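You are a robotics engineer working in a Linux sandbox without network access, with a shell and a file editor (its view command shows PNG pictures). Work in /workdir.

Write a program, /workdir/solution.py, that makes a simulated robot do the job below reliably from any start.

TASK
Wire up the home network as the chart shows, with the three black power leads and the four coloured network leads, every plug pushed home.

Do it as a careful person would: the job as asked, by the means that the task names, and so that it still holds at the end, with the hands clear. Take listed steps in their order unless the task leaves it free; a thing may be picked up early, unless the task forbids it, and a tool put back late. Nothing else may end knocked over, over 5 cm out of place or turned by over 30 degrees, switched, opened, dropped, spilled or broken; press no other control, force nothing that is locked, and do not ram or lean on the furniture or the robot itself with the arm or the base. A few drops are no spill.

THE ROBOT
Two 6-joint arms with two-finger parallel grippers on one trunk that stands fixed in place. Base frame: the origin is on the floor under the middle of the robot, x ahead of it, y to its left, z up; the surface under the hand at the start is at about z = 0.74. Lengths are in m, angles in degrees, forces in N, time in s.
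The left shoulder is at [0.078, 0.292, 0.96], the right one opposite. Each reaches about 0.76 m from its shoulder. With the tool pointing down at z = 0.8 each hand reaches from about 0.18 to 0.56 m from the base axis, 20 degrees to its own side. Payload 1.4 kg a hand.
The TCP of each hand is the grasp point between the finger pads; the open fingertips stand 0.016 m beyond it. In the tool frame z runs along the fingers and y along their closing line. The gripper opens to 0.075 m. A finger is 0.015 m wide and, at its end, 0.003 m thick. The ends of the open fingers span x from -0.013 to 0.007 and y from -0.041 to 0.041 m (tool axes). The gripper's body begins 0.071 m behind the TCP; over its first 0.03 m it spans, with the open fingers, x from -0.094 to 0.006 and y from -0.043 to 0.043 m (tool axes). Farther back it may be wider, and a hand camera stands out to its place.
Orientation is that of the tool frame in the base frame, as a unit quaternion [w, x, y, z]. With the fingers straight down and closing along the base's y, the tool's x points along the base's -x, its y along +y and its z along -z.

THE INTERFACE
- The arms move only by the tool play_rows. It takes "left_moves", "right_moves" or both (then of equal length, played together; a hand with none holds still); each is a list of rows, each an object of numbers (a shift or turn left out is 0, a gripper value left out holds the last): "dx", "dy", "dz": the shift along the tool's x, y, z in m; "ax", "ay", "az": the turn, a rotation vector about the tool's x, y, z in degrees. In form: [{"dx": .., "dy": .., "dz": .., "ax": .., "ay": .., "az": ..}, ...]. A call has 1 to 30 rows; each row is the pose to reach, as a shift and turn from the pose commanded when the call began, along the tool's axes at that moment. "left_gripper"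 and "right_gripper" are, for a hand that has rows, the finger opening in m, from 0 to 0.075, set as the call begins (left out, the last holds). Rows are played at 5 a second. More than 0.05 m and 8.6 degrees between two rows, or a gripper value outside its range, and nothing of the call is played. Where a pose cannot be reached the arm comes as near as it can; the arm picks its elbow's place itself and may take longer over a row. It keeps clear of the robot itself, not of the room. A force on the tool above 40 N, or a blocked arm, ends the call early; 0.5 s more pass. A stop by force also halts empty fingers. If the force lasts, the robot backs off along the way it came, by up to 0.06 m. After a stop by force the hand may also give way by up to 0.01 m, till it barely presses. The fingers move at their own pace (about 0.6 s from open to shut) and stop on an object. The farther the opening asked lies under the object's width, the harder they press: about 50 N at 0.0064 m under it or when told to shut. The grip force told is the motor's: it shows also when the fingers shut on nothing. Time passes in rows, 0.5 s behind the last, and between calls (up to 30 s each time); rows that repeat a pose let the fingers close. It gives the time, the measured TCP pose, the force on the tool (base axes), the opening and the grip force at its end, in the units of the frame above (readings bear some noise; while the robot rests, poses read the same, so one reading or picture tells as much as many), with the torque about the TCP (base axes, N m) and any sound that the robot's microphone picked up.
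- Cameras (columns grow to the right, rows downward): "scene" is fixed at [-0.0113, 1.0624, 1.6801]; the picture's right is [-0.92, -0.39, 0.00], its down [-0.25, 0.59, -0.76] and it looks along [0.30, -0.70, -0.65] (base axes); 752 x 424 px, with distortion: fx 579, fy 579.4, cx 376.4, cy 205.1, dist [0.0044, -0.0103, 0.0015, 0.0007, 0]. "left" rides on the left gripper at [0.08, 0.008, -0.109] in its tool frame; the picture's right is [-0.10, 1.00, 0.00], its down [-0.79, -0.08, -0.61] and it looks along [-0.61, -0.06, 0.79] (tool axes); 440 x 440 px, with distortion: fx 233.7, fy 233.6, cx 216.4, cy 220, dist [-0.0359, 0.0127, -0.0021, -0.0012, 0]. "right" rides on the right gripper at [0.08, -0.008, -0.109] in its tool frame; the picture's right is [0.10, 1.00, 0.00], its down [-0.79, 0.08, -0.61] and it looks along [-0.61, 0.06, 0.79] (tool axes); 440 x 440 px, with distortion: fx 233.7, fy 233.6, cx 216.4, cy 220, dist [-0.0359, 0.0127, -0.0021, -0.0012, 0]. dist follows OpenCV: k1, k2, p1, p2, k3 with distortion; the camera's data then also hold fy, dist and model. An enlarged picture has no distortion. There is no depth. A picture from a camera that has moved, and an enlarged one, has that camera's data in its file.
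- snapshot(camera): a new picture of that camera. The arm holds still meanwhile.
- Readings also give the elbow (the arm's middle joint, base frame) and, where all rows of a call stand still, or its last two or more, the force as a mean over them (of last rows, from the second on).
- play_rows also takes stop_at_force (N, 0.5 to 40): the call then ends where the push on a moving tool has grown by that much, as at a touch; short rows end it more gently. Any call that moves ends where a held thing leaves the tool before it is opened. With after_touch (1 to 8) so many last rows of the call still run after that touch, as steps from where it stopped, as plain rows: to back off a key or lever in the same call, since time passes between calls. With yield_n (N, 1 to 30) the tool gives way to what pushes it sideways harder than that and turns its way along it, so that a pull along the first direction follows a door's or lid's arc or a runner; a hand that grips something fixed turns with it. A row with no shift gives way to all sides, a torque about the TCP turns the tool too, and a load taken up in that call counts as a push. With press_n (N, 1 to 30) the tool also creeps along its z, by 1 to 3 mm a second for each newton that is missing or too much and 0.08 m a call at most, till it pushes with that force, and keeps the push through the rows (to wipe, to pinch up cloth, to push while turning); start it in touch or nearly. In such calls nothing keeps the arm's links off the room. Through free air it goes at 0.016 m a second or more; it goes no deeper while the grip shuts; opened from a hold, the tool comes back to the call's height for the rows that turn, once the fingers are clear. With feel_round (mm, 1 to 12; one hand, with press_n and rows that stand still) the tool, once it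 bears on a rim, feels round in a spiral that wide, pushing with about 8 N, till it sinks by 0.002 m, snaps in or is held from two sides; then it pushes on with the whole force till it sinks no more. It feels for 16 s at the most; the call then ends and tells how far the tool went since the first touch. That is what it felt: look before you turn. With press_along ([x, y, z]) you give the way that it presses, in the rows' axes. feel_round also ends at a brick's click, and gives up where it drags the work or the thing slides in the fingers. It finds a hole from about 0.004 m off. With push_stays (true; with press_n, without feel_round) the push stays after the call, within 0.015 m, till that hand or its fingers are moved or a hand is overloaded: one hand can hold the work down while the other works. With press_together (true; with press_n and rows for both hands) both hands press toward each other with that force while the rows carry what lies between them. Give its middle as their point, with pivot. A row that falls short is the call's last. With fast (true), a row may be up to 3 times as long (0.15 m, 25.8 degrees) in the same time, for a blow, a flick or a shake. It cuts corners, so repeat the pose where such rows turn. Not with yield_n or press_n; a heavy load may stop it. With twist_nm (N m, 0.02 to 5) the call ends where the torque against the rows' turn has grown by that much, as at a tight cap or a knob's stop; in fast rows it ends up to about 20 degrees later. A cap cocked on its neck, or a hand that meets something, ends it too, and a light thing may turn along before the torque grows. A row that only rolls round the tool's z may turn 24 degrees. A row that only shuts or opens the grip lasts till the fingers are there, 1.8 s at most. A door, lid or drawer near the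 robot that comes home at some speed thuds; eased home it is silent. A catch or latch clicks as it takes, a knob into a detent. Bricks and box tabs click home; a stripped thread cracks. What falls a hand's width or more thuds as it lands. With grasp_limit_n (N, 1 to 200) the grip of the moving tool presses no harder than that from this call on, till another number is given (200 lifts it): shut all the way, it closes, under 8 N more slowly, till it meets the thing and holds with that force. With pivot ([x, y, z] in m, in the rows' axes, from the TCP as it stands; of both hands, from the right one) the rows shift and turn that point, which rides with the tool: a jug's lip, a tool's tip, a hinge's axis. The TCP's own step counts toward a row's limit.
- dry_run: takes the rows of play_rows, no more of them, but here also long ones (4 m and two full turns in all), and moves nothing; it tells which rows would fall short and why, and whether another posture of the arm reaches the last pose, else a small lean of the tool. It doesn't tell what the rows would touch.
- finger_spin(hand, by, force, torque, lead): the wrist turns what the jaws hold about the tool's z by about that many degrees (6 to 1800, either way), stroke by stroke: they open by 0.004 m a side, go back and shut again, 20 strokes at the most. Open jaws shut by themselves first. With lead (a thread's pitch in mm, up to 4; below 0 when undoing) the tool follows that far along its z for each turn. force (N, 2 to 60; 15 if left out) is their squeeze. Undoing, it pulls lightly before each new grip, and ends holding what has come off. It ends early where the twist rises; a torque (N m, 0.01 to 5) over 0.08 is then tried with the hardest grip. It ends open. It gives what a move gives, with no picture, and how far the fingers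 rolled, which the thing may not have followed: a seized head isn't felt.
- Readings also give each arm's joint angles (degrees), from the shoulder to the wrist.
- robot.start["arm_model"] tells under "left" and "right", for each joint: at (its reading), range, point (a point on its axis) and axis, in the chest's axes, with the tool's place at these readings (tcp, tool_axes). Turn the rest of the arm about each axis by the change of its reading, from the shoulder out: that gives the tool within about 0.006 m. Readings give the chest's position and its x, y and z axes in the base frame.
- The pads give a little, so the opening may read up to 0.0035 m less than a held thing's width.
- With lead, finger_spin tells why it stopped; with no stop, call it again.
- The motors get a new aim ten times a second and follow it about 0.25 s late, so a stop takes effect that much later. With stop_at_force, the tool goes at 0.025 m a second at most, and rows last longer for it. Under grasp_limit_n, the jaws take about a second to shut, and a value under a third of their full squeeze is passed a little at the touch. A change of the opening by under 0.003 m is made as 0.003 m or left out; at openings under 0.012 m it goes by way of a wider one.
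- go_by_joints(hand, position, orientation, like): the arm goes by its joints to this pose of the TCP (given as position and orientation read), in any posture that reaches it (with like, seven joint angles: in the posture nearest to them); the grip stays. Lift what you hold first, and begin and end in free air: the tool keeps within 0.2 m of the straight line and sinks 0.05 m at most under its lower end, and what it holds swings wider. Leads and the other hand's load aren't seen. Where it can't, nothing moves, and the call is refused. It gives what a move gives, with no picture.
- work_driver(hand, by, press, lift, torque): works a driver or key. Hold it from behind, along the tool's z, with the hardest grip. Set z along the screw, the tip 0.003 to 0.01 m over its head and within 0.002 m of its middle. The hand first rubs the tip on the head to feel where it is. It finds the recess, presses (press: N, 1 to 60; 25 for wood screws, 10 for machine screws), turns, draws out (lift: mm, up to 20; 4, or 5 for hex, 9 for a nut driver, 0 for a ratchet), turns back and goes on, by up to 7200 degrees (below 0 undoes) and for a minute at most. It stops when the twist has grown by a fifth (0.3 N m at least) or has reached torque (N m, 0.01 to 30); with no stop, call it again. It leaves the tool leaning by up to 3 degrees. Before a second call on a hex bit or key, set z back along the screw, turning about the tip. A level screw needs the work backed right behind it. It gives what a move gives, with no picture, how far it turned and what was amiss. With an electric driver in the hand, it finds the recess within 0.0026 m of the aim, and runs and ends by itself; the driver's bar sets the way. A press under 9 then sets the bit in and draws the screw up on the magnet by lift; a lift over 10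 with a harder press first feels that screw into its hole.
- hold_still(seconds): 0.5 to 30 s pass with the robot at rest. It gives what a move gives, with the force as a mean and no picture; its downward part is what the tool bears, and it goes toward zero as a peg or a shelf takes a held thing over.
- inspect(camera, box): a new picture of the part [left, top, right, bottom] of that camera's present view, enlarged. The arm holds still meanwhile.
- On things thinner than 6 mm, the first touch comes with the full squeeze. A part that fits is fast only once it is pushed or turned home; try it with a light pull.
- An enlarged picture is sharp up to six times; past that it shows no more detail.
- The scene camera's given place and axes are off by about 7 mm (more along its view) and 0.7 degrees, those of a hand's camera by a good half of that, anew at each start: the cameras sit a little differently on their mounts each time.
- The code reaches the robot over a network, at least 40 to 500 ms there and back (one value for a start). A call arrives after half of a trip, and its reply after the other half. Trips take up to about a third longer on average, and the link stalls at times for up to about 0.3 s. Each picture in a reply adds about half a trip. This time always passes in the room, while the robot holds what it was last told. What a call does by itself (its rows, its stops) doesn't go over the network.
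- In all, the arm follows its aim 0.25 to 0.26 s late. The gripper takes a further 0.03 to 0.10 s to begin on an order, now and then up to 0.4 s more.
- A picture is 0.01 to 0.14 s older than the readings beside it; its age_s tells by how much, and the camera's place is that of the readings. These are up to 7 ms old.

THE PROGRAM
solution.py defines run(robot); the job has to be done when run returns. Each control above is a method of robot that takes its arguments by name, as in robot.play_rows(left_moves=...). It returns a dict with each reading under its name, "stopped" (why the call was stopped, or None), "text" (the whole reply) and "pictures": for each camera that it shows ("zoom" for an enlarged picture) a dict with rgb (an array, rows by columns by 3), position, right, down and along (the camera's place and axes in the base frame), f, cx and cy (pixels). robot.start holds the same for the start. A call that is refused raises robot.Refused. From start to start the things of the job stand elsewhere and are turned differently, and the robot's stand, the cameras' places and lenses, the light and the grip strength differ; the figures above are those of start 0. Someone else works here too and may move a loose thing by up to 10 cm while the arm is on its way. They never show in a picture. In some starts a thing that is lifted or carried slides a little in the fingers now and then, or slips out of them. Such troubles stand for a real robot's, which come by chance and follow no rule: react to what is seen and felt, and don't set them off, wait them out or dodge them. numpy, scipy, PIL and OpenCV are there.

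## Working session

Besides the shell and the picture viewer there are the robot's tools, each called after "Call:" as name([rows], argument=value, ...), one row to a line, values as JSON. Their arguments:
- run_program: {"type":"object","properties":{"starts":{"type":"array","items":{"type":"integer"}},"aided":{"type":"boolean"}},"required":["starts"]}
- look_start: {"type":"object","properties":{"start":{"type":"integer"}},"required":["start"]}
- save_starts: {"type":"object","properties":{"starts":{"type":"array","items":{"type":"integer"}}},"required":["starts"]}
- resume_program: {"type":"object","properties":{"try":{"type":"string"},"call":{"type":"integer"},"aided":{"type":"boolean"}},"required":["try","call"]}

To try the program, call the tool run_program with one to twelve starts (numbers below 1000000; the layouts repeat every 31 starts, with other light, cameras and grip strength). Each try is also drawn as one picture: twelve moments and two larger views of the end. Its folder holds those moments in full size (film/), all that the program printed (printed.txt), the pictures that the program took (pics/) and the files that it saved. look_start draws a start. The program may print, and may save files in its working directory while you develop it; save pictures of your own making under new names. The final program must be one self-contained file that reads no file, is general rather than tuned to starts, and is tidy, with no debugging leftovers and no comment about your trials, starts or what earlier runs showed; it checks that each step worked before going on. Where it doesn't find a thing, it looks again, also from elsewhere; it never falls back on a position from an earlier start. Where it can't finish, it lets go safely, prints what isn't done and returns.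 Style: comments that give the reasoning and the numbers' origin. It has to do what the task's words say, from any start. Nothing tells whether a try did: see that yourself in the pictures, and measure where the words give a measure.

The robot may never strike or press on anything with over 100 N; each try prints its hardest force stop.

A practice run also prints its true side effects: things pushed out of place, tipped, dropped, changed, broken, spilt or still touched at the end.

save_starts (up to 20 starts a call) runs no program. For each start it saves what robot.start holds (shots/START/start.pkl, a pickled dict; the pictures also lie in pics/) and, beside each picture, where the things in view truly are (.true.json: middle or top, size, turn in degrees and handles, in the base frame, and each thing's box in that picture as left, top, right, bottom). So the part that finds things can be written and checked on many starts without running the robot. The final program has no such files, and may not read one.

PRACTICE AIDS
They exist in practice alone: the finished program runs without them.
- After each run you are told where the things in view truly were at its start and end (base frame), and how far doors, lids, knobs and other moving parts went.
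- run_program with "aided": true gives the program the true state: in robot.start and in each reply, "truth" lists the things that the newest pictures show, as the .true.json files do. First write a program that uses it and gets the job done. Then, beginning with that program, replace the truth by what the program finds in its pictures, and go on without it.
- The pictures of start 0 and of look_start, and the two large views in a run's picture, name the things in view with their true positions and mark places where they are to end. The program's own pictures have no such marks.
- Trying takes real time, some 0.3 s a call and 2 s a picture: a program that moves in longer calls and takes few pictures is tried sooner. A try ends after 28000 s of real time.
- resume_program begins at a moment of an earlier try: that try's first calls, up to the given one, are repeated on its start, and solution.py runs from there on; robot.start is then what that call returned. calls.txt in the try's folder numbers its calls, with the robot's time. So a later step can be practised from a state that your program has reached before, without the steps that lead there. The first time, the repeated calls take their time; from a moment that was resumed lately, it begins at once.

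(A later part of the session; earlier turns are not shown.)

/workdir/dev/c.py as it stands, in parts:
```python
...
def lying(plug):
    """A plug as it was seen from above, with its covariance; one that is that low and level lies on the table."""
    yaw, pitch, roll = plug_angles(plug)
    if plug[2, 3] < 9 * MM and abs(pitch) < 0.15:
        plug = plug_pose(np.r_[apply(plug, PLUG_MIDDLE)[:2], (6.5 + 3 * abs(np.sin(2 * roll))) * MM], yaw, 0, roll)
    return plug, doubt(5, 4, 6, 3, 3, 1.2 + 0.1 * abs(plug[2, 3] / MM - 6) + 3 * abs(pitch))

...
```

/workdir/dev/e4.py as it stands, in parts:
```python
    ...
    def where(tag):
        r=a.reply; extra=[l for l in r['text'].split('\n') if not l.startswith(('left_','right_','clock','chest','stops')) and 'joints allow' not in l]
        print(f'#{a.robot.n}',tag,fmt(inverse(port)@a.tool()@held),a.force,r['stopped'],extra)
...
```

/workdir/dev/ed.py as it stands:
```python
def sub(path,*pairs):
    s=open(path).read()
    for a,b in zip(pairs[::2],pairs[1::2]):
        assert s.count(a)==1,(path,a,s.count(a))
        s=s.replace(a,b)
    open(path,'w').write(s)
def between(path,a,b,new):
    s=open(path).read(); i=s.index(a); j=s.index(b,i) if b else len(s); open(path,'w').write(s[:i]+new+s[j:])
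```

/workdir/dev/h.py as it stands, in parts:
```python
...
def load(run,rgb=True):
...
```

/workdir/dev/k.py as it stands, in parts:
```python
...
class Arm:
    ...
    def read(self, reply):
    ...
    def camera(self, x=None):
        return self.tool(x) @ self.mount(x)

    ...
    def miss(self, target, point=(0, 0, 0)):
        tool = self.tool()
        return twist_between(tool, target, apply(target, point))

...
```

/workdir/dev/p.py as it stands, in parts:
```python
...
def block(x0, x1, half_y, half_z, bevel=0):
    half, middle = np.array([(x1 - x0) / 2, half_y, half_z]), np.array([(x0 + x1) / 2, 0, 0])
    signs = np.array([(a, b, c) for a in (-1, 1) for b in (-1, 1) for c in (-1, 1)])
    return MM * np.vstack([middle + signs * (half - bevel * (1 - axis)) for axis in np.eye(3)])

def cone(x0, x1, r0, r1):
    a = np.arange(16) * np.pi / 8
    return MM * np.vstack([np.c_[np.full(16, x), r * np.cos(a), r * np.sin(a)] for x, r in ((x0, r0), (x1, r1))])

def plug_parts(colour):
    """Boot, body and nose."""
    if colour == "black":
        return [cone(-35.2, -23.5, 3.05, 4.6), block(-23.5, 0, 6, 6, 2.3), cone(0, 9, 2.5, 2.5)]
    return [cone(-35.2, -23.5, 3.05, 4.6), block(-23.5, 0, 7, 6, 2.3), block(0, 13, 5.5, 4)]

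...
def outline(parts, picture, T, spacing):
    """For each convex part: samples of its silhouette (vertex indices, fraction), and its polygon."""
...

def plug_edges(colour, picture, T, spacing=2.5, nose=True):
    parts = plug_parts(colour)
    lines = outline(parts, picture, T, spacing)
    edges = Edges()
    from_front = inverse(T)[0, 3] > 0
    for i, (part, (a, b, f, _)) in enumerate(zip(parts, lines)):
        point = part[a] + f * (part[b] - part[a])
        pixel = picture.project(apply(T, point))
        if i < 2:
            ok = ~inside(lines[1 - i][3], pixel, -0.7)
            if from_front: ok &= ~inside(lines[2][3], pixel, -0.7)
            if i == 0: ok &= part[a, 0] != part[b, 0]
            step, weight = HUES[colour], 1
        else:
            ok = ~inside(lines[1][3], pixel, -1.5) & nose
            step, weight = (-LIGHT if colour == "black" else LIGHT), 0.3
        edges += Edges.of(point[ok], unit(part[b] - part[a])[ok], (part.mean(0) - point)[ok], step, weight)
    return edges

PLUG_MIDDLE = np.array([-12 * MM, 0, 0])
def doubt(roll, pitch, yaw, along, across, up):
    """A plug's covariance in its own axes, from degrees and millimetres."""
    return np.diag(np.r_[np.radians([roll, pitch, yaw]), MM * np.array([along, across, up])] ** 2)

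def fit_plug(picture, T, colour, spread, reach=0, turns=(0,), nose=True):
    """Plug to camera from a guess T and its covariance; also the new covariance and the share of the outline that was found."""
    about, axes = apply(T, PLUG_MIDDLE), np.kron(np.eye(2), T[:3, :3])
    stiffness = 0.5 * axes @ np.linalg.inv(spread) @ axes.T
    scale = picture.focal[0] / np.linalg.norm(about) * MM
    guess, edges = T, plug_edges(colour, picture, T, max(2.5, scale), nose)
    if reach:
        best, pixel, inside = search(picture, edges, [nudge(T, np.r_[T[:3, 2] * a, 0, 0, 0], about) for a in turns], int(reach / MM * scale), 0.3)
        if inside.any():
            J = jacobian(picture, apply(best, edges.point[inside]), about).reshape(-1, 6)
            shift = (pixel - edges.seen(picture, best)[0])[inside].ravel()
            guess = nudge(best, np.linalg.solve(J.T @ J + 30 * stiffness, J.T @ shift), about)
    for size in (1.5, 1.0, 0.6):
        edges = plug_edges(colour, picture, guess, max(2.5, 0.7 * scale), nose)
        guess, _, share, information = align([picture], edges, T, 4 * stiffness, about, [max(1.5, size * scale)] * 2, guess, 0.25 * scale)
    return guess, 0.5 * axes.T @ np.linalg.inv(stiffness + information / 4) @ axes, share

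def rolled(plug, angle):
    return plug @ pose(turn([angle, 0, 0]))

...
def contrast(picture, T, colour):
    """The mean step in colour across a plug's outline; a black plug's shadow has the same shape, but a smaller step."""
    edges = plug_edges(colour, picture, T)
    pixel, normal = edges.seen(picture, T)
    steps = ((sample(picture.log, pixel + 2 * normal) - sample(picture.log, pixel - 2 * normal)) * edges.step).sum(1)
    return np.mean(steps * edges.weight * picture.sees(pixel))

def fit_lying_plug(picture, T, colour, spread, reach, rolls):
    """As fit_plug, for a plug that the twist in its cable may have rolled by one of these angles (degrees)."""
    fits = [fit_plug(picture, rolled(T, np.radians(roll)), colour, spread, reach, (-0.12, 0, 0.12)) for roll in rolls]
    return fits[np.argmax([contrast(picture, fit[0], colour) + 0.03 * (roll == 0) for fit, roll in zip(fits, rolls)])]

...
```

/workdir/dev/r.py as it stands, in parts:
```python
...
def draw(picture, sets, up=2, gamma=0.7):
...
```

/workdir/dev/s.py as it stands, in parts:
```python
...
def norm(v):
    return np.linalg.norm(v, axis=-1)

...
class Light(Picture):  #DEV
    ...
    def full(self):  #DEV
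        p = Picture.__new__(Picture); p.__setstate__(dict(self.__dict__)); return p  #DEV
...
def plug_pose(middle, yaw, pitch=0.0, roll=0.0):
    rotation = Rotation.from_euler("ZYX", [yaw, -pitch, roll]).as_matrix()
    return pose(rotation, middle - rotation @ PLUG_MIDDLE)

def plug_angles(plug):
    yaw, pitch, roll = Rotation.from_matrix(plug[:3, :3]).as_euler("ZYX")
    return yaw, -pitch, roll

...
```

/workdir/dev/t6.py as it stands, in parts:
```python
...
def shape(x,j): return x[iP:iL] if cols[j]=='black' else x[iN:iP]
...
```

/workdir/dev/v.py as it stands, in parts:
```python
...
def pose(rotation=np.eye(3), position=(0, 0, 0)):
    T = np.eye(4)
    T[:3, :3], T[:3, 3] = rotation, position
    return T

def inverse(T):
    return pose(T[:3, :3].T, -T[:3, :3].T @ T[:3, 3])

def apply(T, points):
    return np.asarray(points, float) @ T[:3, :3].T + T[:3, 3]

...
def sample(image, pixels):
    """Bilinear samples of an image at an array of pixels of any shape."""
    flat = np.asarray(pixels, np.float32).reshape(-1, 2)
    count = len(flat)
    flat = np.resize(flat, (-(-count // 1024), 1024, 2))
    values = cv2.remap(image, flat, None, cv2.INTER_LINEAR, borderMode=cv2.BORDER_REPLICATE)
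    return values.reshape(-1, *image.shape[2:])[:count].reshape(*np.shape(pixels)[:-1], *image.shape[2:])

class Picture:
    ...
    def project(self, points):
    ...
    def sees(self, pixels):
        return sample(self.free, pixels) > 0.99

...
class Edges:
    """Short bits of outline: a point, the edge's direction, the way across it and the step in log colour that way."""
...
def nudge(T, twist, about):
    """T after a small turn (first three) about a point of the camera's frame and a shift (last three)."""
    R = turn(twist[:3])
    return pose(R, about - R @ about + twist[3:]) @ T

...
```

View /workdir/tmp/a.png

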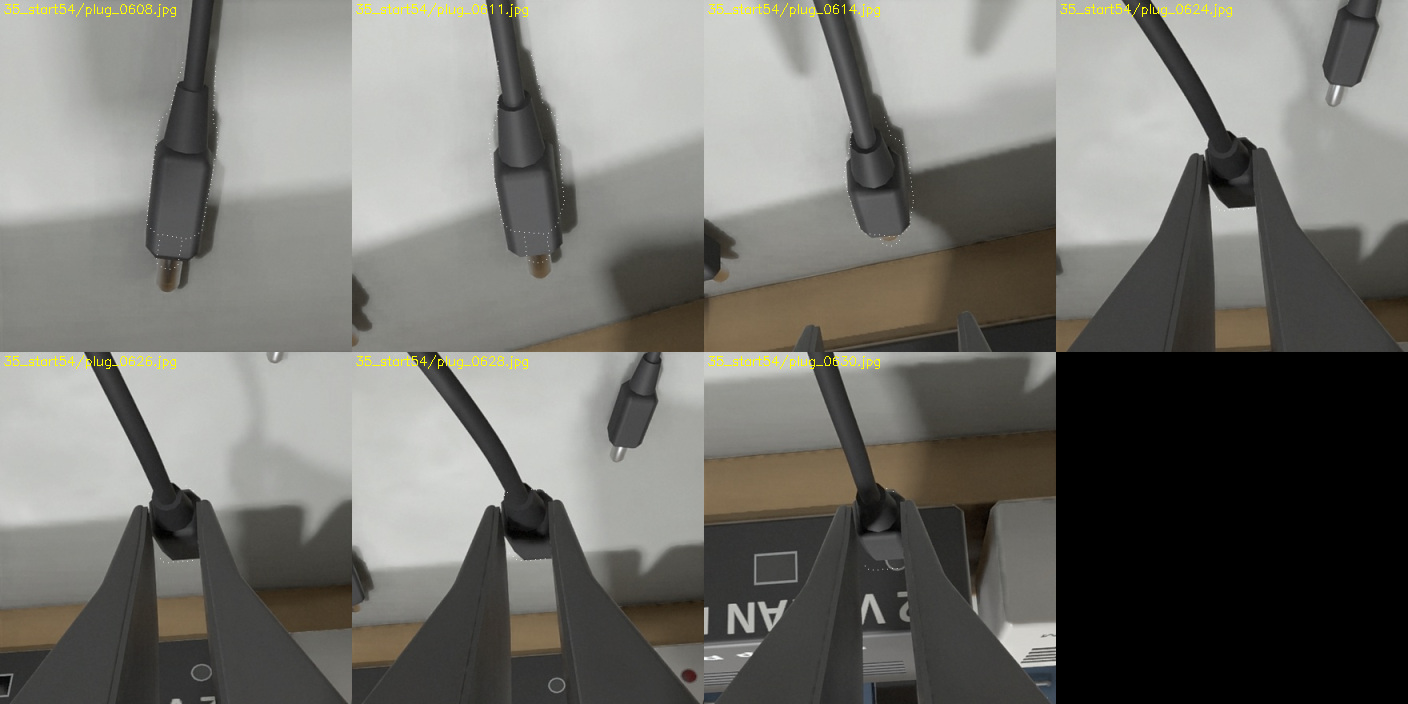

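```bash
cd /workdir; cat > dev/t51.py <<'EOF'
import glob,re,sys,numpy as np
rows=[]
for f in sorted(glob.glob('/workdir/runs/03[012]_*/notes.txt')):
    L=open(f).read().split('\n'); col=None; sh=[]; st=0
    for l in L:
        w=l.split()
        if len(w)<2: continue
        if w[1]=='PLAN': col=w[2]; sh=[]; st=0; n0=w[0]
        elif w[1]=='plug' and col:
            v=[float(x) for x in re.findall(r'-?\d+\.\d*',l)]
            if st==0: sh.append(v[-1]); lie=v
            elif st==1: held=v; st=2; rows.append([f.split('/')[3],w[0],col,sh[-2:],lie[:6],held[6:],'?'])
        elif w[1]=='grasp': st=-1; price=float(w[-1])
        elif w[1]=='shut' and st==-1: st=1
        elif w[1]=='push' and st==2: rows[-1][-1]=w[2]; st=3
for black in (0,1):
    R=[r for r in rows if (r[2]=='black')==black]
    x=np.array([r[5] for r in R]); print('black',black,len(R),'x',np.percentile(x[:,0],[2,10,50,90,98]),'z',np.percentile(x[:,2],[2,10,50,90,98]),'pitch',np.percentile(x[:,4],[2,10,50,90,98]),'share',np.percentile(x[:,6],[2,10,50]), 'first ok',sum(r[-1]=='HOME' for r in R))
for r in rows:
    if r[2]=='black' and (r[-1]!='HOME' or abs(r[5][0])>2.5): print(r[0],r[1],r[3],r[4],r[5],r[6])
EOF
python dev/t51.py
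```

```text
black 0 235 x [-1.332 -0.7    0.3    1.4    2.096] z [-1.232 -0.76   0.1    1.06   1.7  ] pitch [-0.264  0.3    1.1    2.16   8.292] share [0.72 0.79 0.89] first ok 172
black 1 150 x [-1.1   -0.61   0.4    1.7    4.102] z [-1.42 -0.71 -0.    0.81  1.2 ] pitch [-3.64  -1.02   0.45   1.41   2.302] share [0.86  0.959 1.   ] first ok 146
030_start0 #244 [0.62, 0.52] [-36.6, -11.6, 5.6, -14.4, 2.7, -1.8] [4.2, 0.4, 0.9, 0.1, -1.9, -0.1, 0.95] HOME
030_start10 #623 [0.89, 0.92] [-130.3, 221.3, 8.2, 35.4, 3.4, 0.0] [2.8, 0.3, -0.0, 0.3, 0.3, 0.1, 0.97] HOME
030_start14 #725 [0.73, 0.65] [-50.8, -76.9, 6.2, 15.8, 0.1, 0.1] [-3.5, -0.1, -1.2, 0.2, -1.2, 0.1, 1.0] HOME
030_start3 #284 [0.58, 0.53] [-40.8, -96.4, 5.6, -21.4, 1.9, -2.3] [4.0, -0.4, 1.2, -0.3, -0.8, 0.0, 1.0] HOME
030_start4 #813 [0.57, 0.46] [-36.8, -75.5, 5.6, -7.6, 3.7, 5.6] [3.5, -0.1, 0.4, -0.8, -2.0, 0.0, 1.0] HOME
030_start8 #773 [0.95, 0.93] [-55.6, 123.9, 5.4, -26.0, -6.2, 0.2] [2.9, 0.2, 1.6, 0.3, 0.2, -0.1, 1.0] HOME
031_start1 #809 [0.45, 0.48] [-52.6, 103.0, 8.0, -7.4, 12.3, 1.5] [4.1, 0.1, -2.4, 0.1, -10.5, -0.2, 1.0] HOME
031_start1 #893 [0.82, 0.84] [-63.9, 235.0, 6.5, -10.4, -0.9, -0.3] [0.7, 0.2, -0.4, 0.3, -0.2, -0.1, 1.0] failed
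032_start48 #539 [0.63, 0.61] [-38.8, -128.0, 4.8, -2.8, 2.7, 6.1] [6.4, -0.1, 0.3, 0.3, -1.8, 0.1, 1.0] HOME
032_start49 #917 [0.25, 0.19] [-67.1, 125.9, 13.7, 93.8, 7.0, -6.5] [1.3, 0.1, -4.8, 0.0, -20.2, -0.0, 0.7] ?
032_start49 #1090 [0.81, 0.86] [-53.1, 237.8, 6.1, -1.1, -0.9, -0.8] [-0.6, 0.2, -0.9, 0.1, 0.1, -0.1, 1.0] failed
032_start54 #919 [0.55, 0.54] [-39.5, 184.9, 9.7, -14.4, 3.0, 11.6] [0.8, 0.6, -0.8, -0.3, -2.0, 0.1, 0.96] failed
032_start59 #522 [0.59, 0.56] [-40.2, -94.2, 5.5, -8.1, 4.9, 3.4] [4.8, -0.1, -0.4, -0.1, -3.2, -0.1, 1.0] HOME
```

```bash
cd /workdir; cat > dev/t52.py <<'EOF'
# dataset of black picks: lying pictures + true plug from the in-hand measure
from d import *
import re
out=[]
for f in sorted(glob.glob('/workdir/runs/03[0126]_*/notes.txt')):
    D=os.path.dirname(f); col=None
    for l in open(f):
        w=l.split()
        if len(w)<2 or not w[0].startswith('#'): continue
        n=int(w[0][1:])
        if w[1]=='PLAN': col=w[2]; st=0; pics=[last] if n==lastn else []
        elif w[1]=='plug':
            v=[float(x) for x in re.findall(r'-?\d+\.\d*',l)]; last=f'{D}/lying_{n:04d}.pkl'; lastn=n
            if col!='black': continue
            if st==0: pics.append(last); lie=v
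            elif st==1:
                st=2
                if v[-1]>0.9 and len(pics)==3 and all(os.path.exists(p) for p in pics):
                    yaw=np.radians(lie[3]); a=np.array([np.cos(yaw),np.sin(yaw),0]); off=v[6]+miss@a
                    out.append(dict(pics=pics,front=(np.array(lie[:3])+a*off)*MM,yaw=yaw,off=off,share=lie[-1],name=D[-11:]+w[0]))
        elif w[1]=='grasp': st=-1 if float(w[-1])<0.2 or float(w[-2])!=0 else 9
        elif w[1]=='shut' and col=='black' and st==-1: st=1; miss=np.array([float(x) for x in re.findall(r'-?\d+\.\d*',l)][1:4])
        if w[1]!='plug' and w[1]!='PLAN' and w[1]!='latch': lastn=-1
pickle.dump(out,open('/workdir/tmp/black.pkl','wb')); print(len(out),np.percentile([o['off'] for o in out],[2,10,50,90,98]),sum(abs(o['off'])>2.2 for o in out),sum(o['share']<0.75 for o in out))
EOF
cd dev; sed -i 's/^out=\[\]/out=[]; lastn=-1; st=9/' t52.py; python t52.py
cat > t53.py <<'EOF'
from d import *
import sys, p as P
data=pickle.load(open('/workdir/tmp/black.pkl','rb'))
hard=[o for o in data if abs(o['off'])>2.2 or o['share']<0.72]; easy=[o for o in data if o not in hard][::6] if 0 else [o for o in data if not(abs(o['off'])>2.2 or o['share']<0.72)][::6]
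def chain(o,fit,keep=None):
    res=[]
    for k,f in enumerate(o['pics']):
        pic,T,colour,spread0,reach,cam=pickle.load(open(f,'rb'))
        if k==0: spread=spread0
        elif k==1: plug,spread=lying(plug if share>0.6 else first); T=inverse(cam)@plug; spread=spread+doubt(2,.5,.5,.6,.6,.4)
        else: T=inverse(cam)@plug; spread=spread+doubt(2,.5,.5,.6,.6,.4)
        if k==0: first=cam@T
        F,spread,share=fit(pic,T,colour,spread,reach,[0,-23,23,45]); plug=cam@F
        if k==0: plug=plug_pose(apply(plug,PLUG_MIDDLE),*plug_angles(plug)[:2])
        a=np.array([np.cos(o['yaw']),np.sin(o['yaw']),0]); res.append(((plug[:3,3]-o['front'])@a/MM,plug[2,3]/MM,share))
        if keep is not None: keep.append(draw(pic,[(plug_edges(colour,pic,F,6),F,(255,255,255))],1)[...,::-1])
    return res
def test(fit,show=True):
    for name,S in (('hard',hard),('easy',easy)):
        R=[chain(o,fit) for o in S]; e=np.array([r[2][0] for r in R])
        print(name,len(S),'rms',np.sqrt((e**2).mean()).round(2),'>2.2:',(abs(e)>2.2).sum(),'share',np.mean([r[2][2] for r in R]).round(2))
        if show: print('   ',np.round(e,1))
if __name__=='__main__':
    t=time.time(); test(fit_lying_plug); print(time.time()-t)
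    ims=[]
    for o in [o for o in hard if o['off']>3][:4]: chain(o,fit_lying_plug,ims)
    cv2.imwrite('/workdir/tmp/a.png',np.vstack([np.hstack([i[40:400,70:370] for i in ims[r:r+6]]) for r in (0,6)]))
EOF
rm -f ../tmp/a.png; python t53.py
```

```text
145 [-0.64 -0.04  0.69  1.88  4.3 ] 10 36
hard 34 rms 2.44 >2.2: 10 share 0.62
    [-0.6 -4.2 -0.2 -0.4  0.2 -1.  -2.8 -2.2 -1.2 -0.2 -0.4 -1.1 -2.  -0.6 -1.9 -5.  -1.  -1.9 -2.3 -2.2 -0.5 -3.9 -1.  -2.6 -2.1 -0.5 -0.  -0.9 -0.8 -7.6 -0.3 -0.6 -5.7 -0.8]
easy 19 rms 0.85 >2.2: 0 share 0.88
    [ 0.  -0.5 -0.1 -0.4 -1.2 -0.8  0.7 -1.7 -0.6 -1.4 -0.3 -1.2 -1.2 -0.4 -1.3  0.4  0.  -0.4 -0.5]
51.7400062084198
```

View /workdir/tmp/a.png

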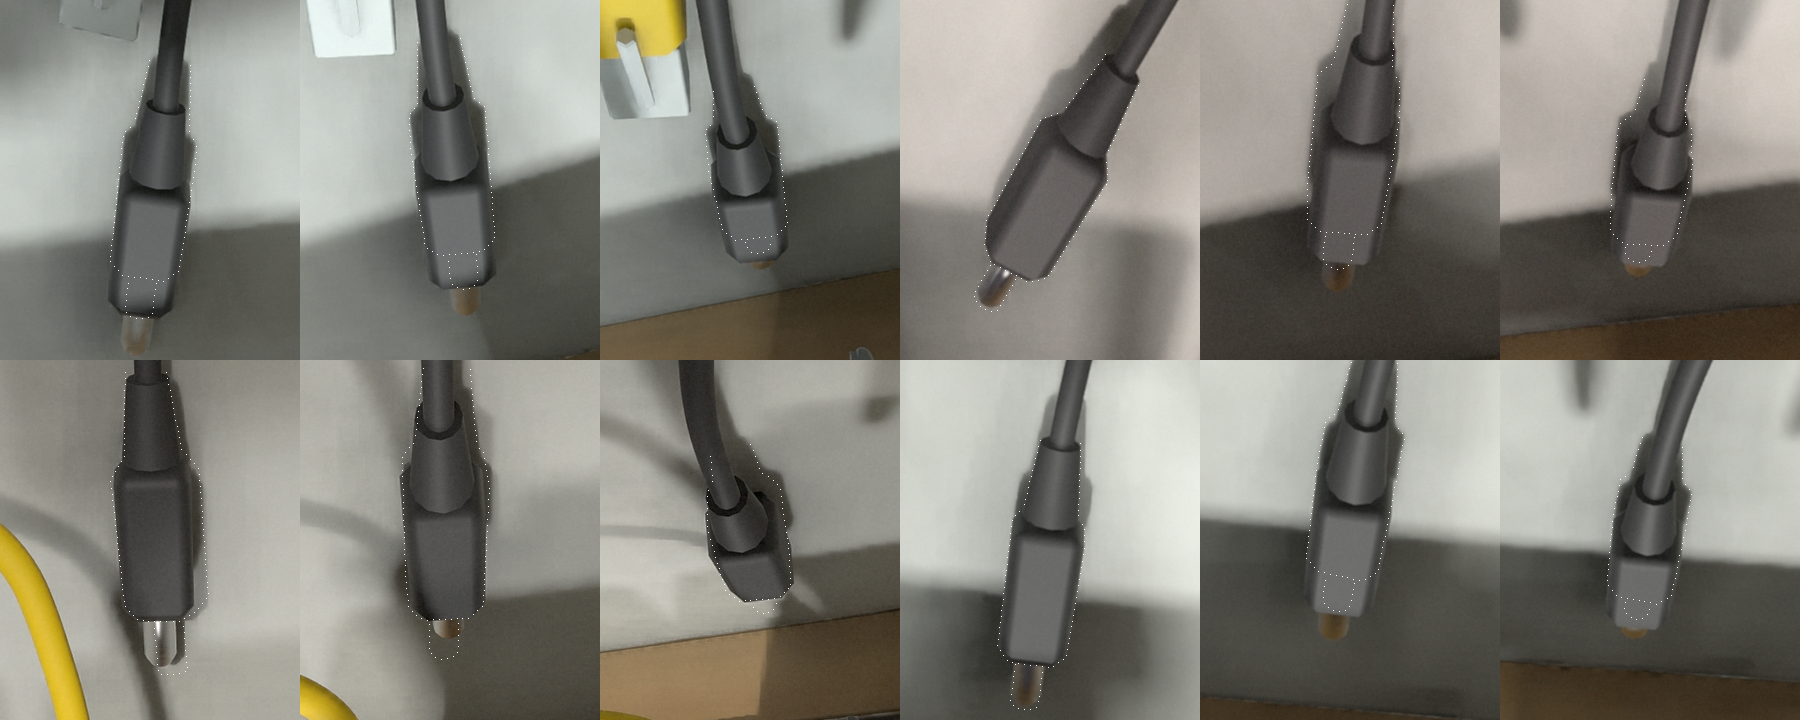

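```bash
cd /workdir/dev; cat > /tmp/e.py <<'EOF'
from ed import *
sub('p.py','''def plug_edges(colour, picture, T, spacing=2.5, nose=True):
''','''SEAM=[2.0]  #DEV
def seams(camera, count):
    """From behind, a plug's rear faces are darker than its boot, which gives an arc at either end of the boot.
    They tell a black plug from its shadow, which has the same outline."""
    edges = Edges()
    a = np.arctan2(camera[2], camera[1]) + np.linspace(-1.1, 1.1, count)
    out = np.c_[0 * a, np.cos(a), np.sin(a)]
    for x, radius, step in ((-35.2 * MM, 3.05 * MM, LIGHT), (-23.5 * MM, 4.6 * MM, -LIGHT)):
        if x - camera[0] > 0.1 * np.hypot(*camera[1:]):
            edges += Edges.of(radius * out + [x, 0, 0], np.cross(out, [1, 0, 0]), [1, 0, 0], step, SEAM[0])
    return edges

def plug_edges(colour, picture, T, spacing=2.5, nose=True):
''','''    edges = Edges()
    from_front = inverse(T)[0, 3] > 0
''','''    camera = inverse(T)[:3, 3]
    edges = seams(camera, 2 + int(8 * MM * picture.focal[0] / np.linalg.norm(camera) / spacing)) if colour == "black" else Edges()
    from_front = camera[0] > 0
''')
EOF
PYTHONPATH=. python /tmp/e.py; cat > t54.py <<'EOF'
from t53 import *
for w in map(float,sys.argv[1:]):
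    P.SEAM[0]=w; print(w); test(fit_lying_plug)
EOF
python t54.py 1.5 > ../tmp/o1 & python t54.py 3 > ../tmp/o2; wait; cat ../tmp/o1 ../tmp/o2
```

```text
1.5
hard 34 rms 2.89 >2.2: 10 share 0.64
    [-0.  -5.   0.9 -0.5  0.8  0.6 -2.1 -1.8 -0.8  0.3 -0.3 -0.7 -3.  -1.2 -0.6 -6.8 -0.4 -2.9 -0.9 -2.8 -5.3 -2.1 -0.  -2.7 -1.   0.3  0.4 -0.3  0.4 -6.6  0.2  7.5 -5.6 -0.2]
easy 19 rms 0.69 >2.2: 0 share 0.81
    [ 0.5 -0.1  0.6 -0.1 -1.  -0.4  1.5 -1.2 -0.5 -0.5  0.2 -0.7 -0.5 -0.1 -1.   0.8  0.6  0.2  0. ]
3.0
hard 34 rms 2.52 >2.2: 9 share 0.68
    [ 0.4 -5.1 -0.8  1.5  0.9 -2.4 -1.8 -1.1 -0.2 -1.  -0.3 -1.8 -4.1 -2.3  0.1 -1.3  0.7 -3.9 -1.2 -1.7  1.1 -1.4  0.8 -2.3 -0.8  1.   1.4 -2.3 -1.5 -8.5  1.   5.9 -0.8  0.4]
easy 19 rms 1.0 >2.2: 1 share 0.84
    [ 1.4  0.8  1.3  0.3 -0.9  0.6  2.4 -0.4  0.3  0.6  1.   0.1  0.5 -0.2 -0.6  1.1  1.7  0.8  0.8]
```

```bash
cd /workdir/dev; cat > t55.py <<'EOF'
from t53 import *
P.SEAM[0]=3
ims=[]
for o in [hard[i] for i in (1,12,29,31)]: chain(o,fit_lying_plug,ims)
cv2.imwrite('/workdir/tmp/a.png',np.vstack([np.hstack([i[40:400,70:370] for i in ims[r:r+6]]) for r in (0,6)]))
EOF
rm -f ../tmp/a.png; python t55.py
```

```text
(no output)
```

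View /workdir/tmp/a.png

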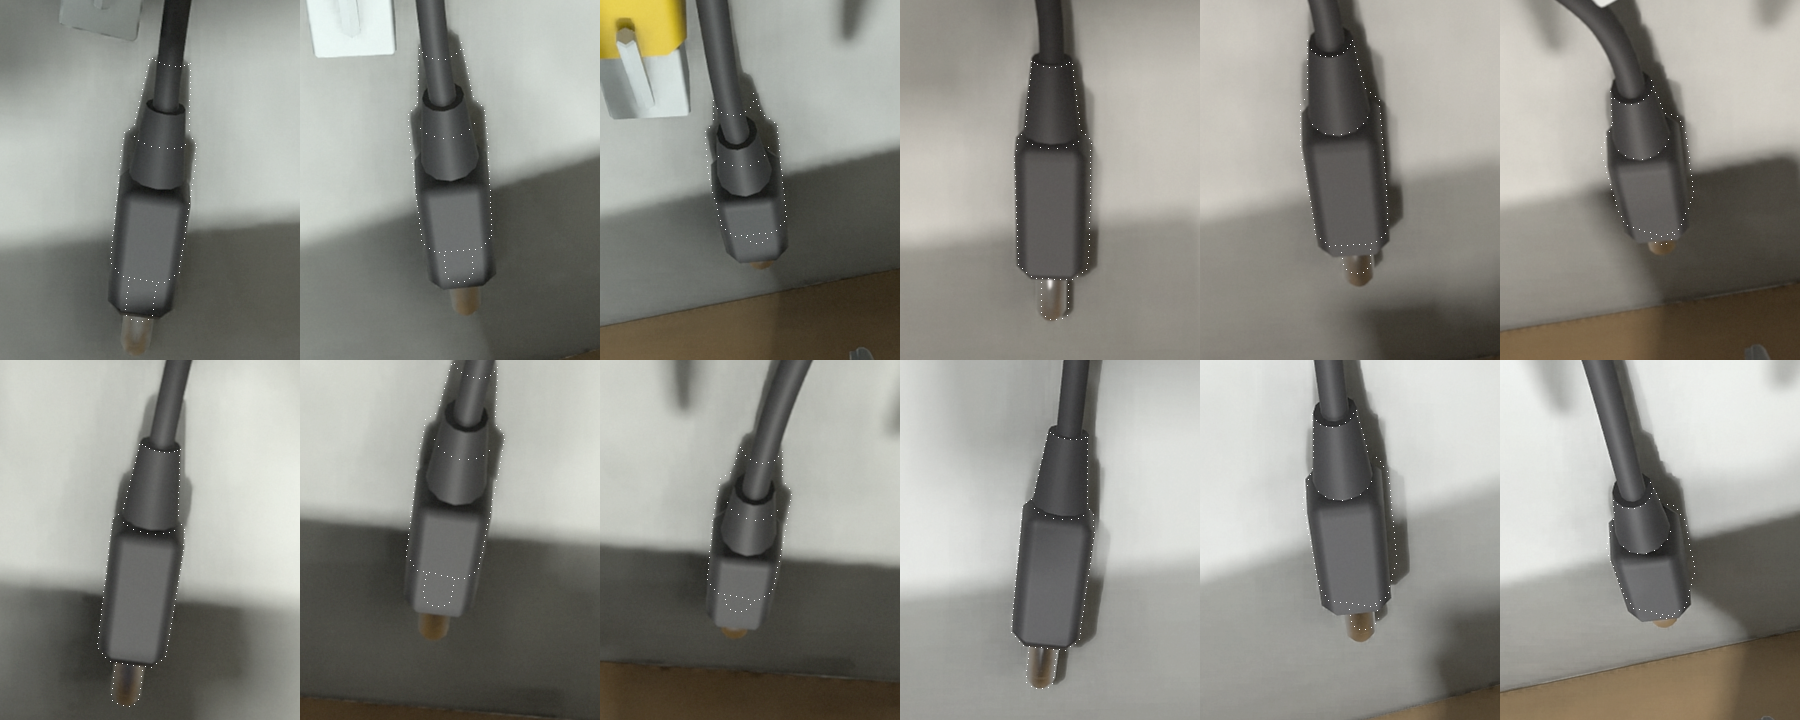

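```bash
cd /workdir/dev; sed -i 's/int(reach \/ MM \* scale), 0.3)/int(reach \/ MM * scale), SEAM[1] if colour == "black" else 0.3)/; s/^SEAM=\[2.0\]/SEAM=[2.0,0.3,0]/' p.py
cat > /tmp/e.py <<'EOF'
from ed import *
sub('p.py','''    return np.mean(steps * edges.weight * picture.sees(pixel))''','''    if SEAM[2] and colour == "black": steps = np.tanh(steps / SEAM[2])
    return np.mean(steps * edges.weight * picture.sees(pixel))''')
EOF
PYTHONPATH=. python /tmp/e.py; cat > t54.py <<'EOF'
from t53 import *
for w in sys.argv[1:]:
    P.SEAM[:]=eval(w); print(w); test(fit_lying_plug)
EOF
python t54.py 3,0.05,0.25 6,0.05,0.25 > ../tmp/o1 & python t54.py 3,0.02,0.15 6,0.12,0.4 > ../tmp/o2; wait; cat ../tmp/o1 ../tmp/o2
```

```text
3,0.05,0.25
hard 34 rms 2.76 >2.2: 13 share 0.64
    [ 0.4 -5.  -0.5 -2.3  1.2 -2.3 -1.8 -1.1 -0.2 -0.7 -0.3 -1.7 -3.6 -2.5  0.1 -0.1  0.7 -4.2 -1.3 -5.4 -1.1 -3.2  0.9 -2.3 -2.3  1.  -0.7 -2.6 -1.6 -8.5  0.9  1.3 -6.  -1.5]
easy 19 rms 1.25 >2.2: 3 share 0.84
    [ 2.6  0.9  1.3  0.4 -1.   0.6  2.4 -0.4  0.3  0.6  1.   0.1  0.5 -2.5 -0.6 -0.7  1.7  0.8  0.8]
6,0.05,0.25
hard 34 rms 3.09 >2.2: 20 share 0.73
    [-2.8 -5.8 -2.  -2.4 -0.4 -3.5 -5.5 -1.8 -0.7 -1.9 -2.  -1.9 -5.8 -2.3 -4.4 -1.4  1.5 -4.4 -2.5 -5.1 -3.3 -3.2 -1.5 -3.  -3.3 -0.9 -2.2 -2.5 -3.  -3.5  0.8  3.8 -1.5 -2.3]
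easy 19 rms 2.07 >2.2: 6 share 0.82
    [-1.6 -1.2  3.4 -3.3 -0.3 -2.7 -0.7  0.9 -0.6 -0.4 -1.4 -2.5 -1.7 -4.2 -2.6 -1.3  1.3  1.4 -2. ]
3,0.02,0.15
hard 34 rms 2.41 >2.2: 9 share 0.65
    [ 0.4 -5.  -0.5  0.6  1.2 -2.3 -0.7 -1.1 -0.5 -0.9 -0.3 -1.7 -3.2 -2.5  0.  -0.1  0.7 -2.  -1.3 -5.4  1.1 -3.2  0.8 -1.3 -2.3  1.  -0.5 -2.6 -2.  -8.4 -1.   1.4 -1.  -1.5]
easy 19 rms 1.46 >2.2: 3 share 0.82
    [ 1.3 -2.4  1.9 -1.9 -1.  -3.2  2.4 -0.4  0.2  0.6  1.   0.1  0.5 -1.4 -0.6 -0.6  1.7  0.8  0.8]
6,0.12,0.4
hard 34 rms 3.0 >2.2: 18 share 0.72
    [-2.6 -6.  -2.  -2.4 -0.4 -3.6 -5.5 -1.8 -0.7 -1.9 -2.1 -1.9 -4.1 -2.3 -4.4 -1.9  1.6 -4.3 -1.9 -5.  -3.3 -3.3 -1.9 -1.9 -3.3 -1.  -2.2 -2.5 -3.2 -3.5  0.9  4.5 -1.3 -2.4]
easy 19 rms 2.15 >2.2: 7 share 0.82
    [-1.6 -1.2  3.3 -3.3 -0.3 -2.6  3.  -0.8  1.3 -0.2 -1.4 -2.6 -1.7 -4.2 -2.7 -1.3 -1.1 -1.5 -0.9]
```

```bash
cd /workdir/dev; cat > t56.py <<'EOF'
from t53 import *
from scipy.spatial import ConvexHull
FACETS=[np.unique(ConvexHull(part).equations.round(6),axis=0) for part in plug_parts("black")[:2]+[cone(-40,-35,1.85,1.85)]]
def shading(picture,T,up,corner,size,stride):
    grid=np.dstack(np.meshgrid(*(corner[k]+stride*np.arange(size[k]) for k in (0,1))))
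    rays=np.dstack([(grid-picture.centre)/picture.focal,np.ones(grid.shape[:2])])@T[:3,:3]; eye=inverse(T)[:3,3]
    depth=np.full(grid.shape[:2],np.inf); shade=np.zeros(grid.shape[:2])
    for F in FACETS:
        slope=rays@F[:,:3].T; t=-(F[:,:3]@eye+F[:,3])/slope
        enter=np.where(slope<0,t,0); hit=(enter.max(2)<np.where(slope>0,t,np.inf).min(2))&(enter.max(2)<depth)
        depth[hit]=enter.max(2)[hit]; shade[hit]=np.maximum(F[:,:3]@(up@T[:3,:3]),0)[enter.argmax(2)][hit]
    return shade.astype(np.float32),(depth<np.inf)
def match(picture,T,up,reach):
    scale=picture.focal[0]/np.linalg.norm(apply(T,PLUG_MIDDLE))*MM; stride=max(1,round(scale/2.5)); r=int(reach/MM*scale/stride)
    px=picture.project(apply(T,block(-40,0,7,7))); corner=px.min(0).round(); size=((px.max(0)-corner)/stride).astype(int)+1
    shade,mask=shading(picture,T,up,corner,size,stride); m=mask.astype(np.float32)
    shade=cv2.GaussianBlur(shade,(0,0),0.9)/np.maximum(cv2.GaussianBlur(m,(0,0),0.9),1e-3)
    inner=cv2.erode(m,np.ones((3,3)))
    grid=np.dstack(np.meshgrid(*(corner[k]+stride*np.arange(-r,size[k]+r) for k in (0,1))))
    light=sample(picture.log,grid).mean(2)
    score=np.nan_to_num(cv2.matchTemplate(light,shade,cv2.TM_CCOEFF_NORMED,mask=inner),posinf=0,neginf=0)
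    _,top,_,at=cv2.minMaxLoc(score)
    middle=apply(T,PLUG_MIDDLE); ray=picture.rays(picture.project(middle)+stride*(np.array(at)-r))[0]
    return top,pose(position=ray*(middle@up)/(ray@up)-middle)@T
LOG=[]; MODE=[0]
def fit2(picture,T,colour,spread,reach,rolls):
    yaw,pitch,roll=plug_angles(CAM[0]@T); up=CAM[0][2,:3]
    level=rolled(T,-roll)
    c=[(*match(picture,nudge(rolled(level,np.radians(r)),np.r_[up*a,0,0,0],apply(T,PLUG_MIDDLE)),up,reach),r) for r in rolls for a in (-0.1,0,0.1)]
    top,G,r=max(c,key=lambda c:c[0]+0.03*(c[2]==0)); LOG.append((round(top,2),r))
    F,s,share=fit_plug(picture,G,colour,doubt(3,2,3,0.4,0.4,0.3))
    return (G,spread,1) if MODE[0]==0 else (F,spread,max(share,0.61))
import t53
CAM=[None]; _load=pickle.load
def load(f):
    r=_load(f); CAM[0]=r[-1]; return r
t53.pickle.load=load
if __name__=='__main__':
    P.SEAM[:]=[1.5,0.3,0]; MODE[0]=int(sys.argv[1]); t=time.time(); test(fit2); print(time.time()-t); print(LOG[2::3])
    ims=[]
    for o in [hard[i] for i in (1,12,29,31)]: chain(o,fit2,ims)
    if MODE[0]==0: cv2.imwrite('/workdir/tmp/a.png',np.vstack([np.hstack([i[40:400,70:370] for i in ims[r:r+6]]) for r in (0,6)]))
EOF
rm -f ../tmp/a.png; python t56.py 0 > ../tmp/o1 & python t56.py 1 > ../tmp/o2; wait; cat ../tmp/o1; head -5 ../tmp/o2
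```

```text
hard 34 rms 6.72 >2.2: 21 share 1.0
    [ -0.3 -20.9 -14.1  -0.1 -12.2  -6.7  -2.    4.7  -3.9  -2.8  -2.8  -2.8  -2.2  -0.3  -7.    0.6  -4.4  -5.5  -9.5   2.5   0.5  -1.1  -3.   -2.4   4.7  -4.7  -8.   -1.   -0.3  -0.7  16.3   7.    1.4
   0.9]
easy 19 rms 4.35 >2.2: 12 share 1.0
    [ -2.6  -1.4   2.   -5.1  -3.3  -2.3   8.9   5.8   4.   -0.9   2.3   1.2  -4.7 -11.4  -1.6   1.3  -2.4   0.1  -2.5]
43.24237561225891
[(0.7, 0), (0.42, 0), (0.3, 23), (0.74, 0), (0.14, 23), (-0.17, 23), (0.66, 0), (0.49, 23), (0.06, 0), (0.08, 23), (0.0, 0), (0.48, 0), (0.75, 0), (0.3, 23), (0.24, 0), (0.67, 0), (0.45, -23), (0.03, 23), (0.16, -23), (-0.12, 0), (0.64, 0), (0.61, 0), (0.67, 0), (0.56, 0), (0.29, 0), (0.44, -23), (0.21, 23), (0.66, 0), (0.76, 0), (0.68, 0), (0.42, 0), (0.64, 0), (0.69, 0), (0.35, 23), (0.41, -23), (0.55, 0), (0.65, 23), (0.07, 23), (0.17, 23), (0.6, 0), (0.44, 0), (0.51, 0), (0.24, 23), (0.78, 0), (0.36, 23), (0.68, 0), (0.28, -23), (0.22, 23), (0.57, 0), (0.24, 23), (0.29, -23), (0.71, 0), (0.27, -23)]
hard 34 rms 7.02 >2.2: 23 share 0.64
    [ -0.6 -20.2 -14.1  -0.4 -11.6  -6.3  -1.9   5.9  -5.1  -2.9  -2.7  -2.5  -2.4 -15.4  -7.5   0.1  -4.4  -6.3  -9.4  12.4   0.1  -1.4  -3.2  -3.1   4.5  -5.1  -8.8  -1.2  -0.9  -1.6   4.3   6.3   0.2
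   1.6]
easy 19 rms 3.76 >2.2: 10 share 0.66
    [-2.5 -0.9  1.3 -5.5 -3.7 -1.9  9.   6.7 -0.3 -0.9  2.5  0.8 -5.3 -5.5 -2.1  2.6 -2.  -0.1 -2.5]
```

View /workdir/tmp/a.png

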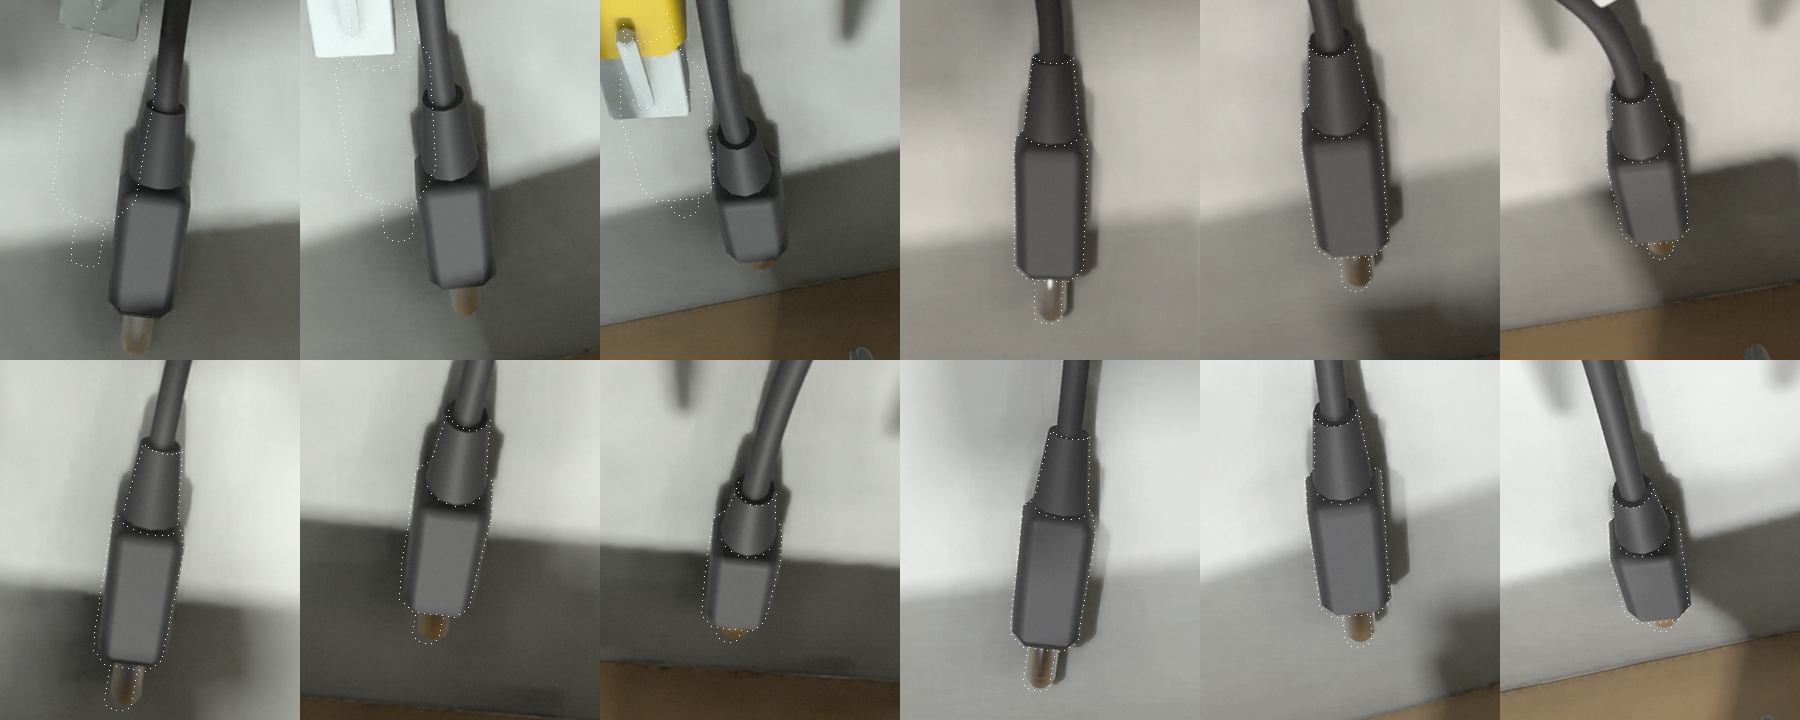

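```bash
cd /workdir/dev; cat > t57.py <<'EOF'
from t56 import *
TH=[0.55,0]
def fit3(picture,T,colour,spread,reach,rolls):
    F,narrow,share=fit_lying_plug(picture,T,colour,spread,reach,rolls)
    cam=CAM[0]; up=cam[2,:3]; prior=cam@T; pitch=plug_angles(prior)[1]; z=apply(prior,PLUG_MIDDLE)[2]
    m=apply(cam@F,PLUG_MIDDLE); m=cam[:3,3]+(m-cam[:3,3])*(z-cam[2,3])/(m[2]-cam[2,3]); yaw=plug_angles(cam@F)[0]
    c=[(*match(picture,inverse(cam)@plug_pose(m,yaw+a,pitch,np.radians(r)),up,0.011),r) for r in rolls for a in (-0.05,0,0.05)]
    top,G,r=max(c,key=lambda c:c[0]+0.03*(c[2]==0)); d=norm(picture.project(apply(G,PLUG_MIDDLE))-picture.project(apply(F,PLUG_MIDDLE)))/5.5
    LOG.append((round(top,2),r,round(float(d),1)))
    if top<TH[0]: return F,narrow,share
    if TH[1]==0: return G,spread,max(share,top+0.1)
    G,_,s=fit_plug(picture,G,colour,doubt(3,2,3,0.3,0.3,0.3)); return G,spread,max(share,top+0.1)
P.SEAM[:]=[0,0.3,0]; TH[1]=int(sys.argv[1]); test(fit3); print(LOG[2::3])
EOF
python t57.py 0 > ../tmp/o1 & python t57.py 1 > ../tmp/o2; wait; cat ../tmp/o1; head -4 ../tmp/o2
```

```text
hard 34 rms 4.17 >2.2: 10 share 0.58
    [ -0.1  10.6 -12.    1.7  -9.4  -1.   -1.5  -2.   -1.1   0.9   5.7  -1.1  -1.7  -7.2  -1.3   1.1   0.1  -1.2   1.4  -2.2   0.4  -1.1  -5.9  -3.5   2.3  -0.2   0.4  -0.5   2.   -0.6   4.8   7.2   1.
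  -1. ]
easy 19 rms 6.55 >2.2: 5 share 0.74
    [ 0.5 -0.1 15.  -1.  -1.  -2.   2.2 19.9  0.1 -1.   7.1 -0.2 -7.7 -0.8 -1.4  8.3  0.7  0.3  0. ]
[(0.71, 0, 0.4), (0.57, 0, 8.4), (0.48, 23, 4.8), (0.68, 0, 4.4), (0.41, 0, 10.7), (0.42, 0, 1.5), (0.71, 0, 0.4), (0.55, 0, 15.4), (0.49, 0, 10.6), (0.54, 0, 1.1), (0.47, 0, 10.4), (0.55, 0, 0.4), (0.72, 0, 1.6), (0.48, -23, 11.0), (0.42, 45, 11.9), (0.65, 0, 1.5), (0.69, 0, 0.4), (0.34, 0, 10.7), (0.6, 0, 2.5), (0.54, 0, 10.6), (0.67, 0, 0.4), (0.63, 0, 0.4), (0.66, 0, 9.6), (0.8, 0, 5.1), (0.54, 0, 8.5), (0.7, 0, 0.4), (0.56, 0, 0.4), (0.66, 0, 0.4), (0.64, 0, 6.1), (0.7, 0, 0.4), (0.38, 0, 11.0), (0.65, 0, 0.4), (0.69, 0, 0.4), (0.59, 0, 9.8), (0.69, 0, 0.4), (0.53, 0, 0.4), (0.6, 0, 8.9), (0.57, 0, 11.1), (0.51, 0, 0.5), (0.58, 0, 0.0), (0.65, 0, 10.6), (0.55, 0, 11.3), (0.55, 0, 15.4), (0.65, 0, 0.4), (0.56, -23, 10.0), (0.69, 0, 3.3), (0.39, -23, 7.8), (0.59, 0, 11.1), (0.6, 0, 0.4), (0.37, 23, 3.9), (0.69, 0, 0.4), (0.72, 0, 0.4), (0.68, 0, 0.4)]
hard 34 rms 4.87 >2.2: 14 share 0.61
    [ 0.  10.7  0.2  0.9 -5.2  0.3 -1.4 -1.8 -0.2  1.1  5.1 -1.1 -1.5 -7.2 -1.6 -6.9  0.1 -4.5 -1.3 -2.2  0.5 -0.7 -3.6 -3.2 19.3 -0.3  0.8 -0.8  2.9  0.8  4.8  7.8  2.8 -1.1]
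easy 19 rms 7.98 >2.2: 4 share 0.76
    [ 0.1  0.1 15.6 -1.1 -1.  -0.8  1.8 20.4 22.  -2.  -0.4 -0.3 -1.1 -0.7 -1.3  7.2  0.5 -0.9 -1.3]
```

```bash
cd /workdir/dev; cat > /tmp/e.py <<'EOF'
from ed import *
sub('t56.py','''    _,top,_,at=cv2.minMaxLoc(score)
''','''    mean=cv2.matchTemplate(light,inner/inner.sum(),cv2.TM_CCORR); var=cv2.matchTemplate(light*light,inner/inner.sum(),cv2.TM_CCORR)-mean*mean
    own=np.median(light[r:-r,r:-r][inner>0]); score=score-2*np.maximum(abs(mean-own)-0.15,0)-3*np.maximum(np.sqrt(np.maximum(var,0))-0.27,0)
    _,top,_,at=cv2.minMaxLoc(score)
''')
sub('t57.py','P.SEAM[:]=[0,0.3,0]','P.SEAM[:]=[1,0.3,0]')
EOF
PYTHONPATH=. python /tmp/e.py; python t57.py 0 > ../tmp/o1 & python t57.py 1 > ../tmp/o2; wait; cat ../tmp/o1; head -4 ../tmp/o2
```

```text
hard 34 rms 2.93 >2.2: 8 share 0.68
    [ 0.4 -5.   0.6  0.   0.7  1.  -1.7 -1.8 -1.   2.1 -0.3 -1.  -1.8 -1.1  0.3 -6.7  0.2 -4.8  0.7 -2.7  0.4 -1.1 -0.  -3.4 -1.  -0.1  0.9 -0.5 -0.1 -7.6  0.5  7.9 -6.   0.7]
easy 19 rms 0.9 >2.2: 0 share 0.82
    [ 0.3 -0.4  0.9 -0.2 -1.1 -0.7  2.  -0.7  0.4 -0.4 -0.3 -0.8  0.3 -0.3 -1.4  2.1  0.7  0.3 -0. ]
[(0.58, 0, 0.7), (0.3, 0, 7.8), (0.36, 0, 10.9), (0.76, 0, 0.4), (0.53, 0, 0.4), (0.46, 0, 0.4), (0.71, 0, 0.4), (0.52, 0, 0.4), (0.56, 0, 0.4), (0.55, 0, 0.0), (0.19, -23, 10.4), (0.49, 0, 1.0), (0.68, 0, 1.5), (0.52, 0, 0.0), (0.54, 0, 0.7), (0.42, 0, 8.1), (0.54, 0, 0.4), (0.48, 0, 4.1), (0.5, 0, 0.4), (0.58, 0, 0.4), (0.68, 0, 0.4), (0.41, 0, 0.4), (0.67, 0, 0.4), (0.57, 0, 0.4), (0.22, 0, 0.0), (0.39, 0, 0.0), (0.55, 0, 0.4), (0.66, 0, 0.4), (0.53, 0, 0.4), (0.31, 0, 8.4), (0.55, 0, 0.4), (0.5, 0, 0.4), (0.35, 0, 7.4), (0.52, 0, 0.4), (0.45, 0, 0.0), (0.53, 0, 0.4), (0.53, 0, 0.4), (0.56, 0, 0.4), (0.48, 0, 0.4), (0.51, 0, 0.7), (0.64, 0, 0.4),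 (0.49, 0, 0.4), (0.21, 0, 0.7), (0.43, 0, 0.4), (0.4, 0, 0.4), (0.72, 0, 0.4), (0.53, 0, 0.4), (0.61, 0, 0.4), (0.61, 0, 0.4), (0.54, 0, 0.4), (0.56, 0, 0.4), (0.56, 0, 0.4), (0.68, 0, 0.4)]
hard 34 rms 3.04 >2.2: 9 share 0.68
    [-0.5 -5.   0.6 -0.3  0.9  1.3 -2.  -1.7 -1.2  2.4 -0.3 -1.  -1.7 -1.1 -0.2 -6.6  0.5 -3.5  0.8 -6.4 -0.1 -1.1 -0.4 -3.2 -0.9  0.   0.5 -0.9  0.1 -7.5 -0.3  8.  -5.8  0.8]
easy 19 rms 1.08 >2.2: 1 share 0.83
    [ 0.3 -0.6  1.  -0.9 -1.  -1.7  1.7 -0.6  0.5 -0.2  0.1 -1.1  0.4 -0.5 -2.1  2.4  0.4 -0.  -0.3]
```

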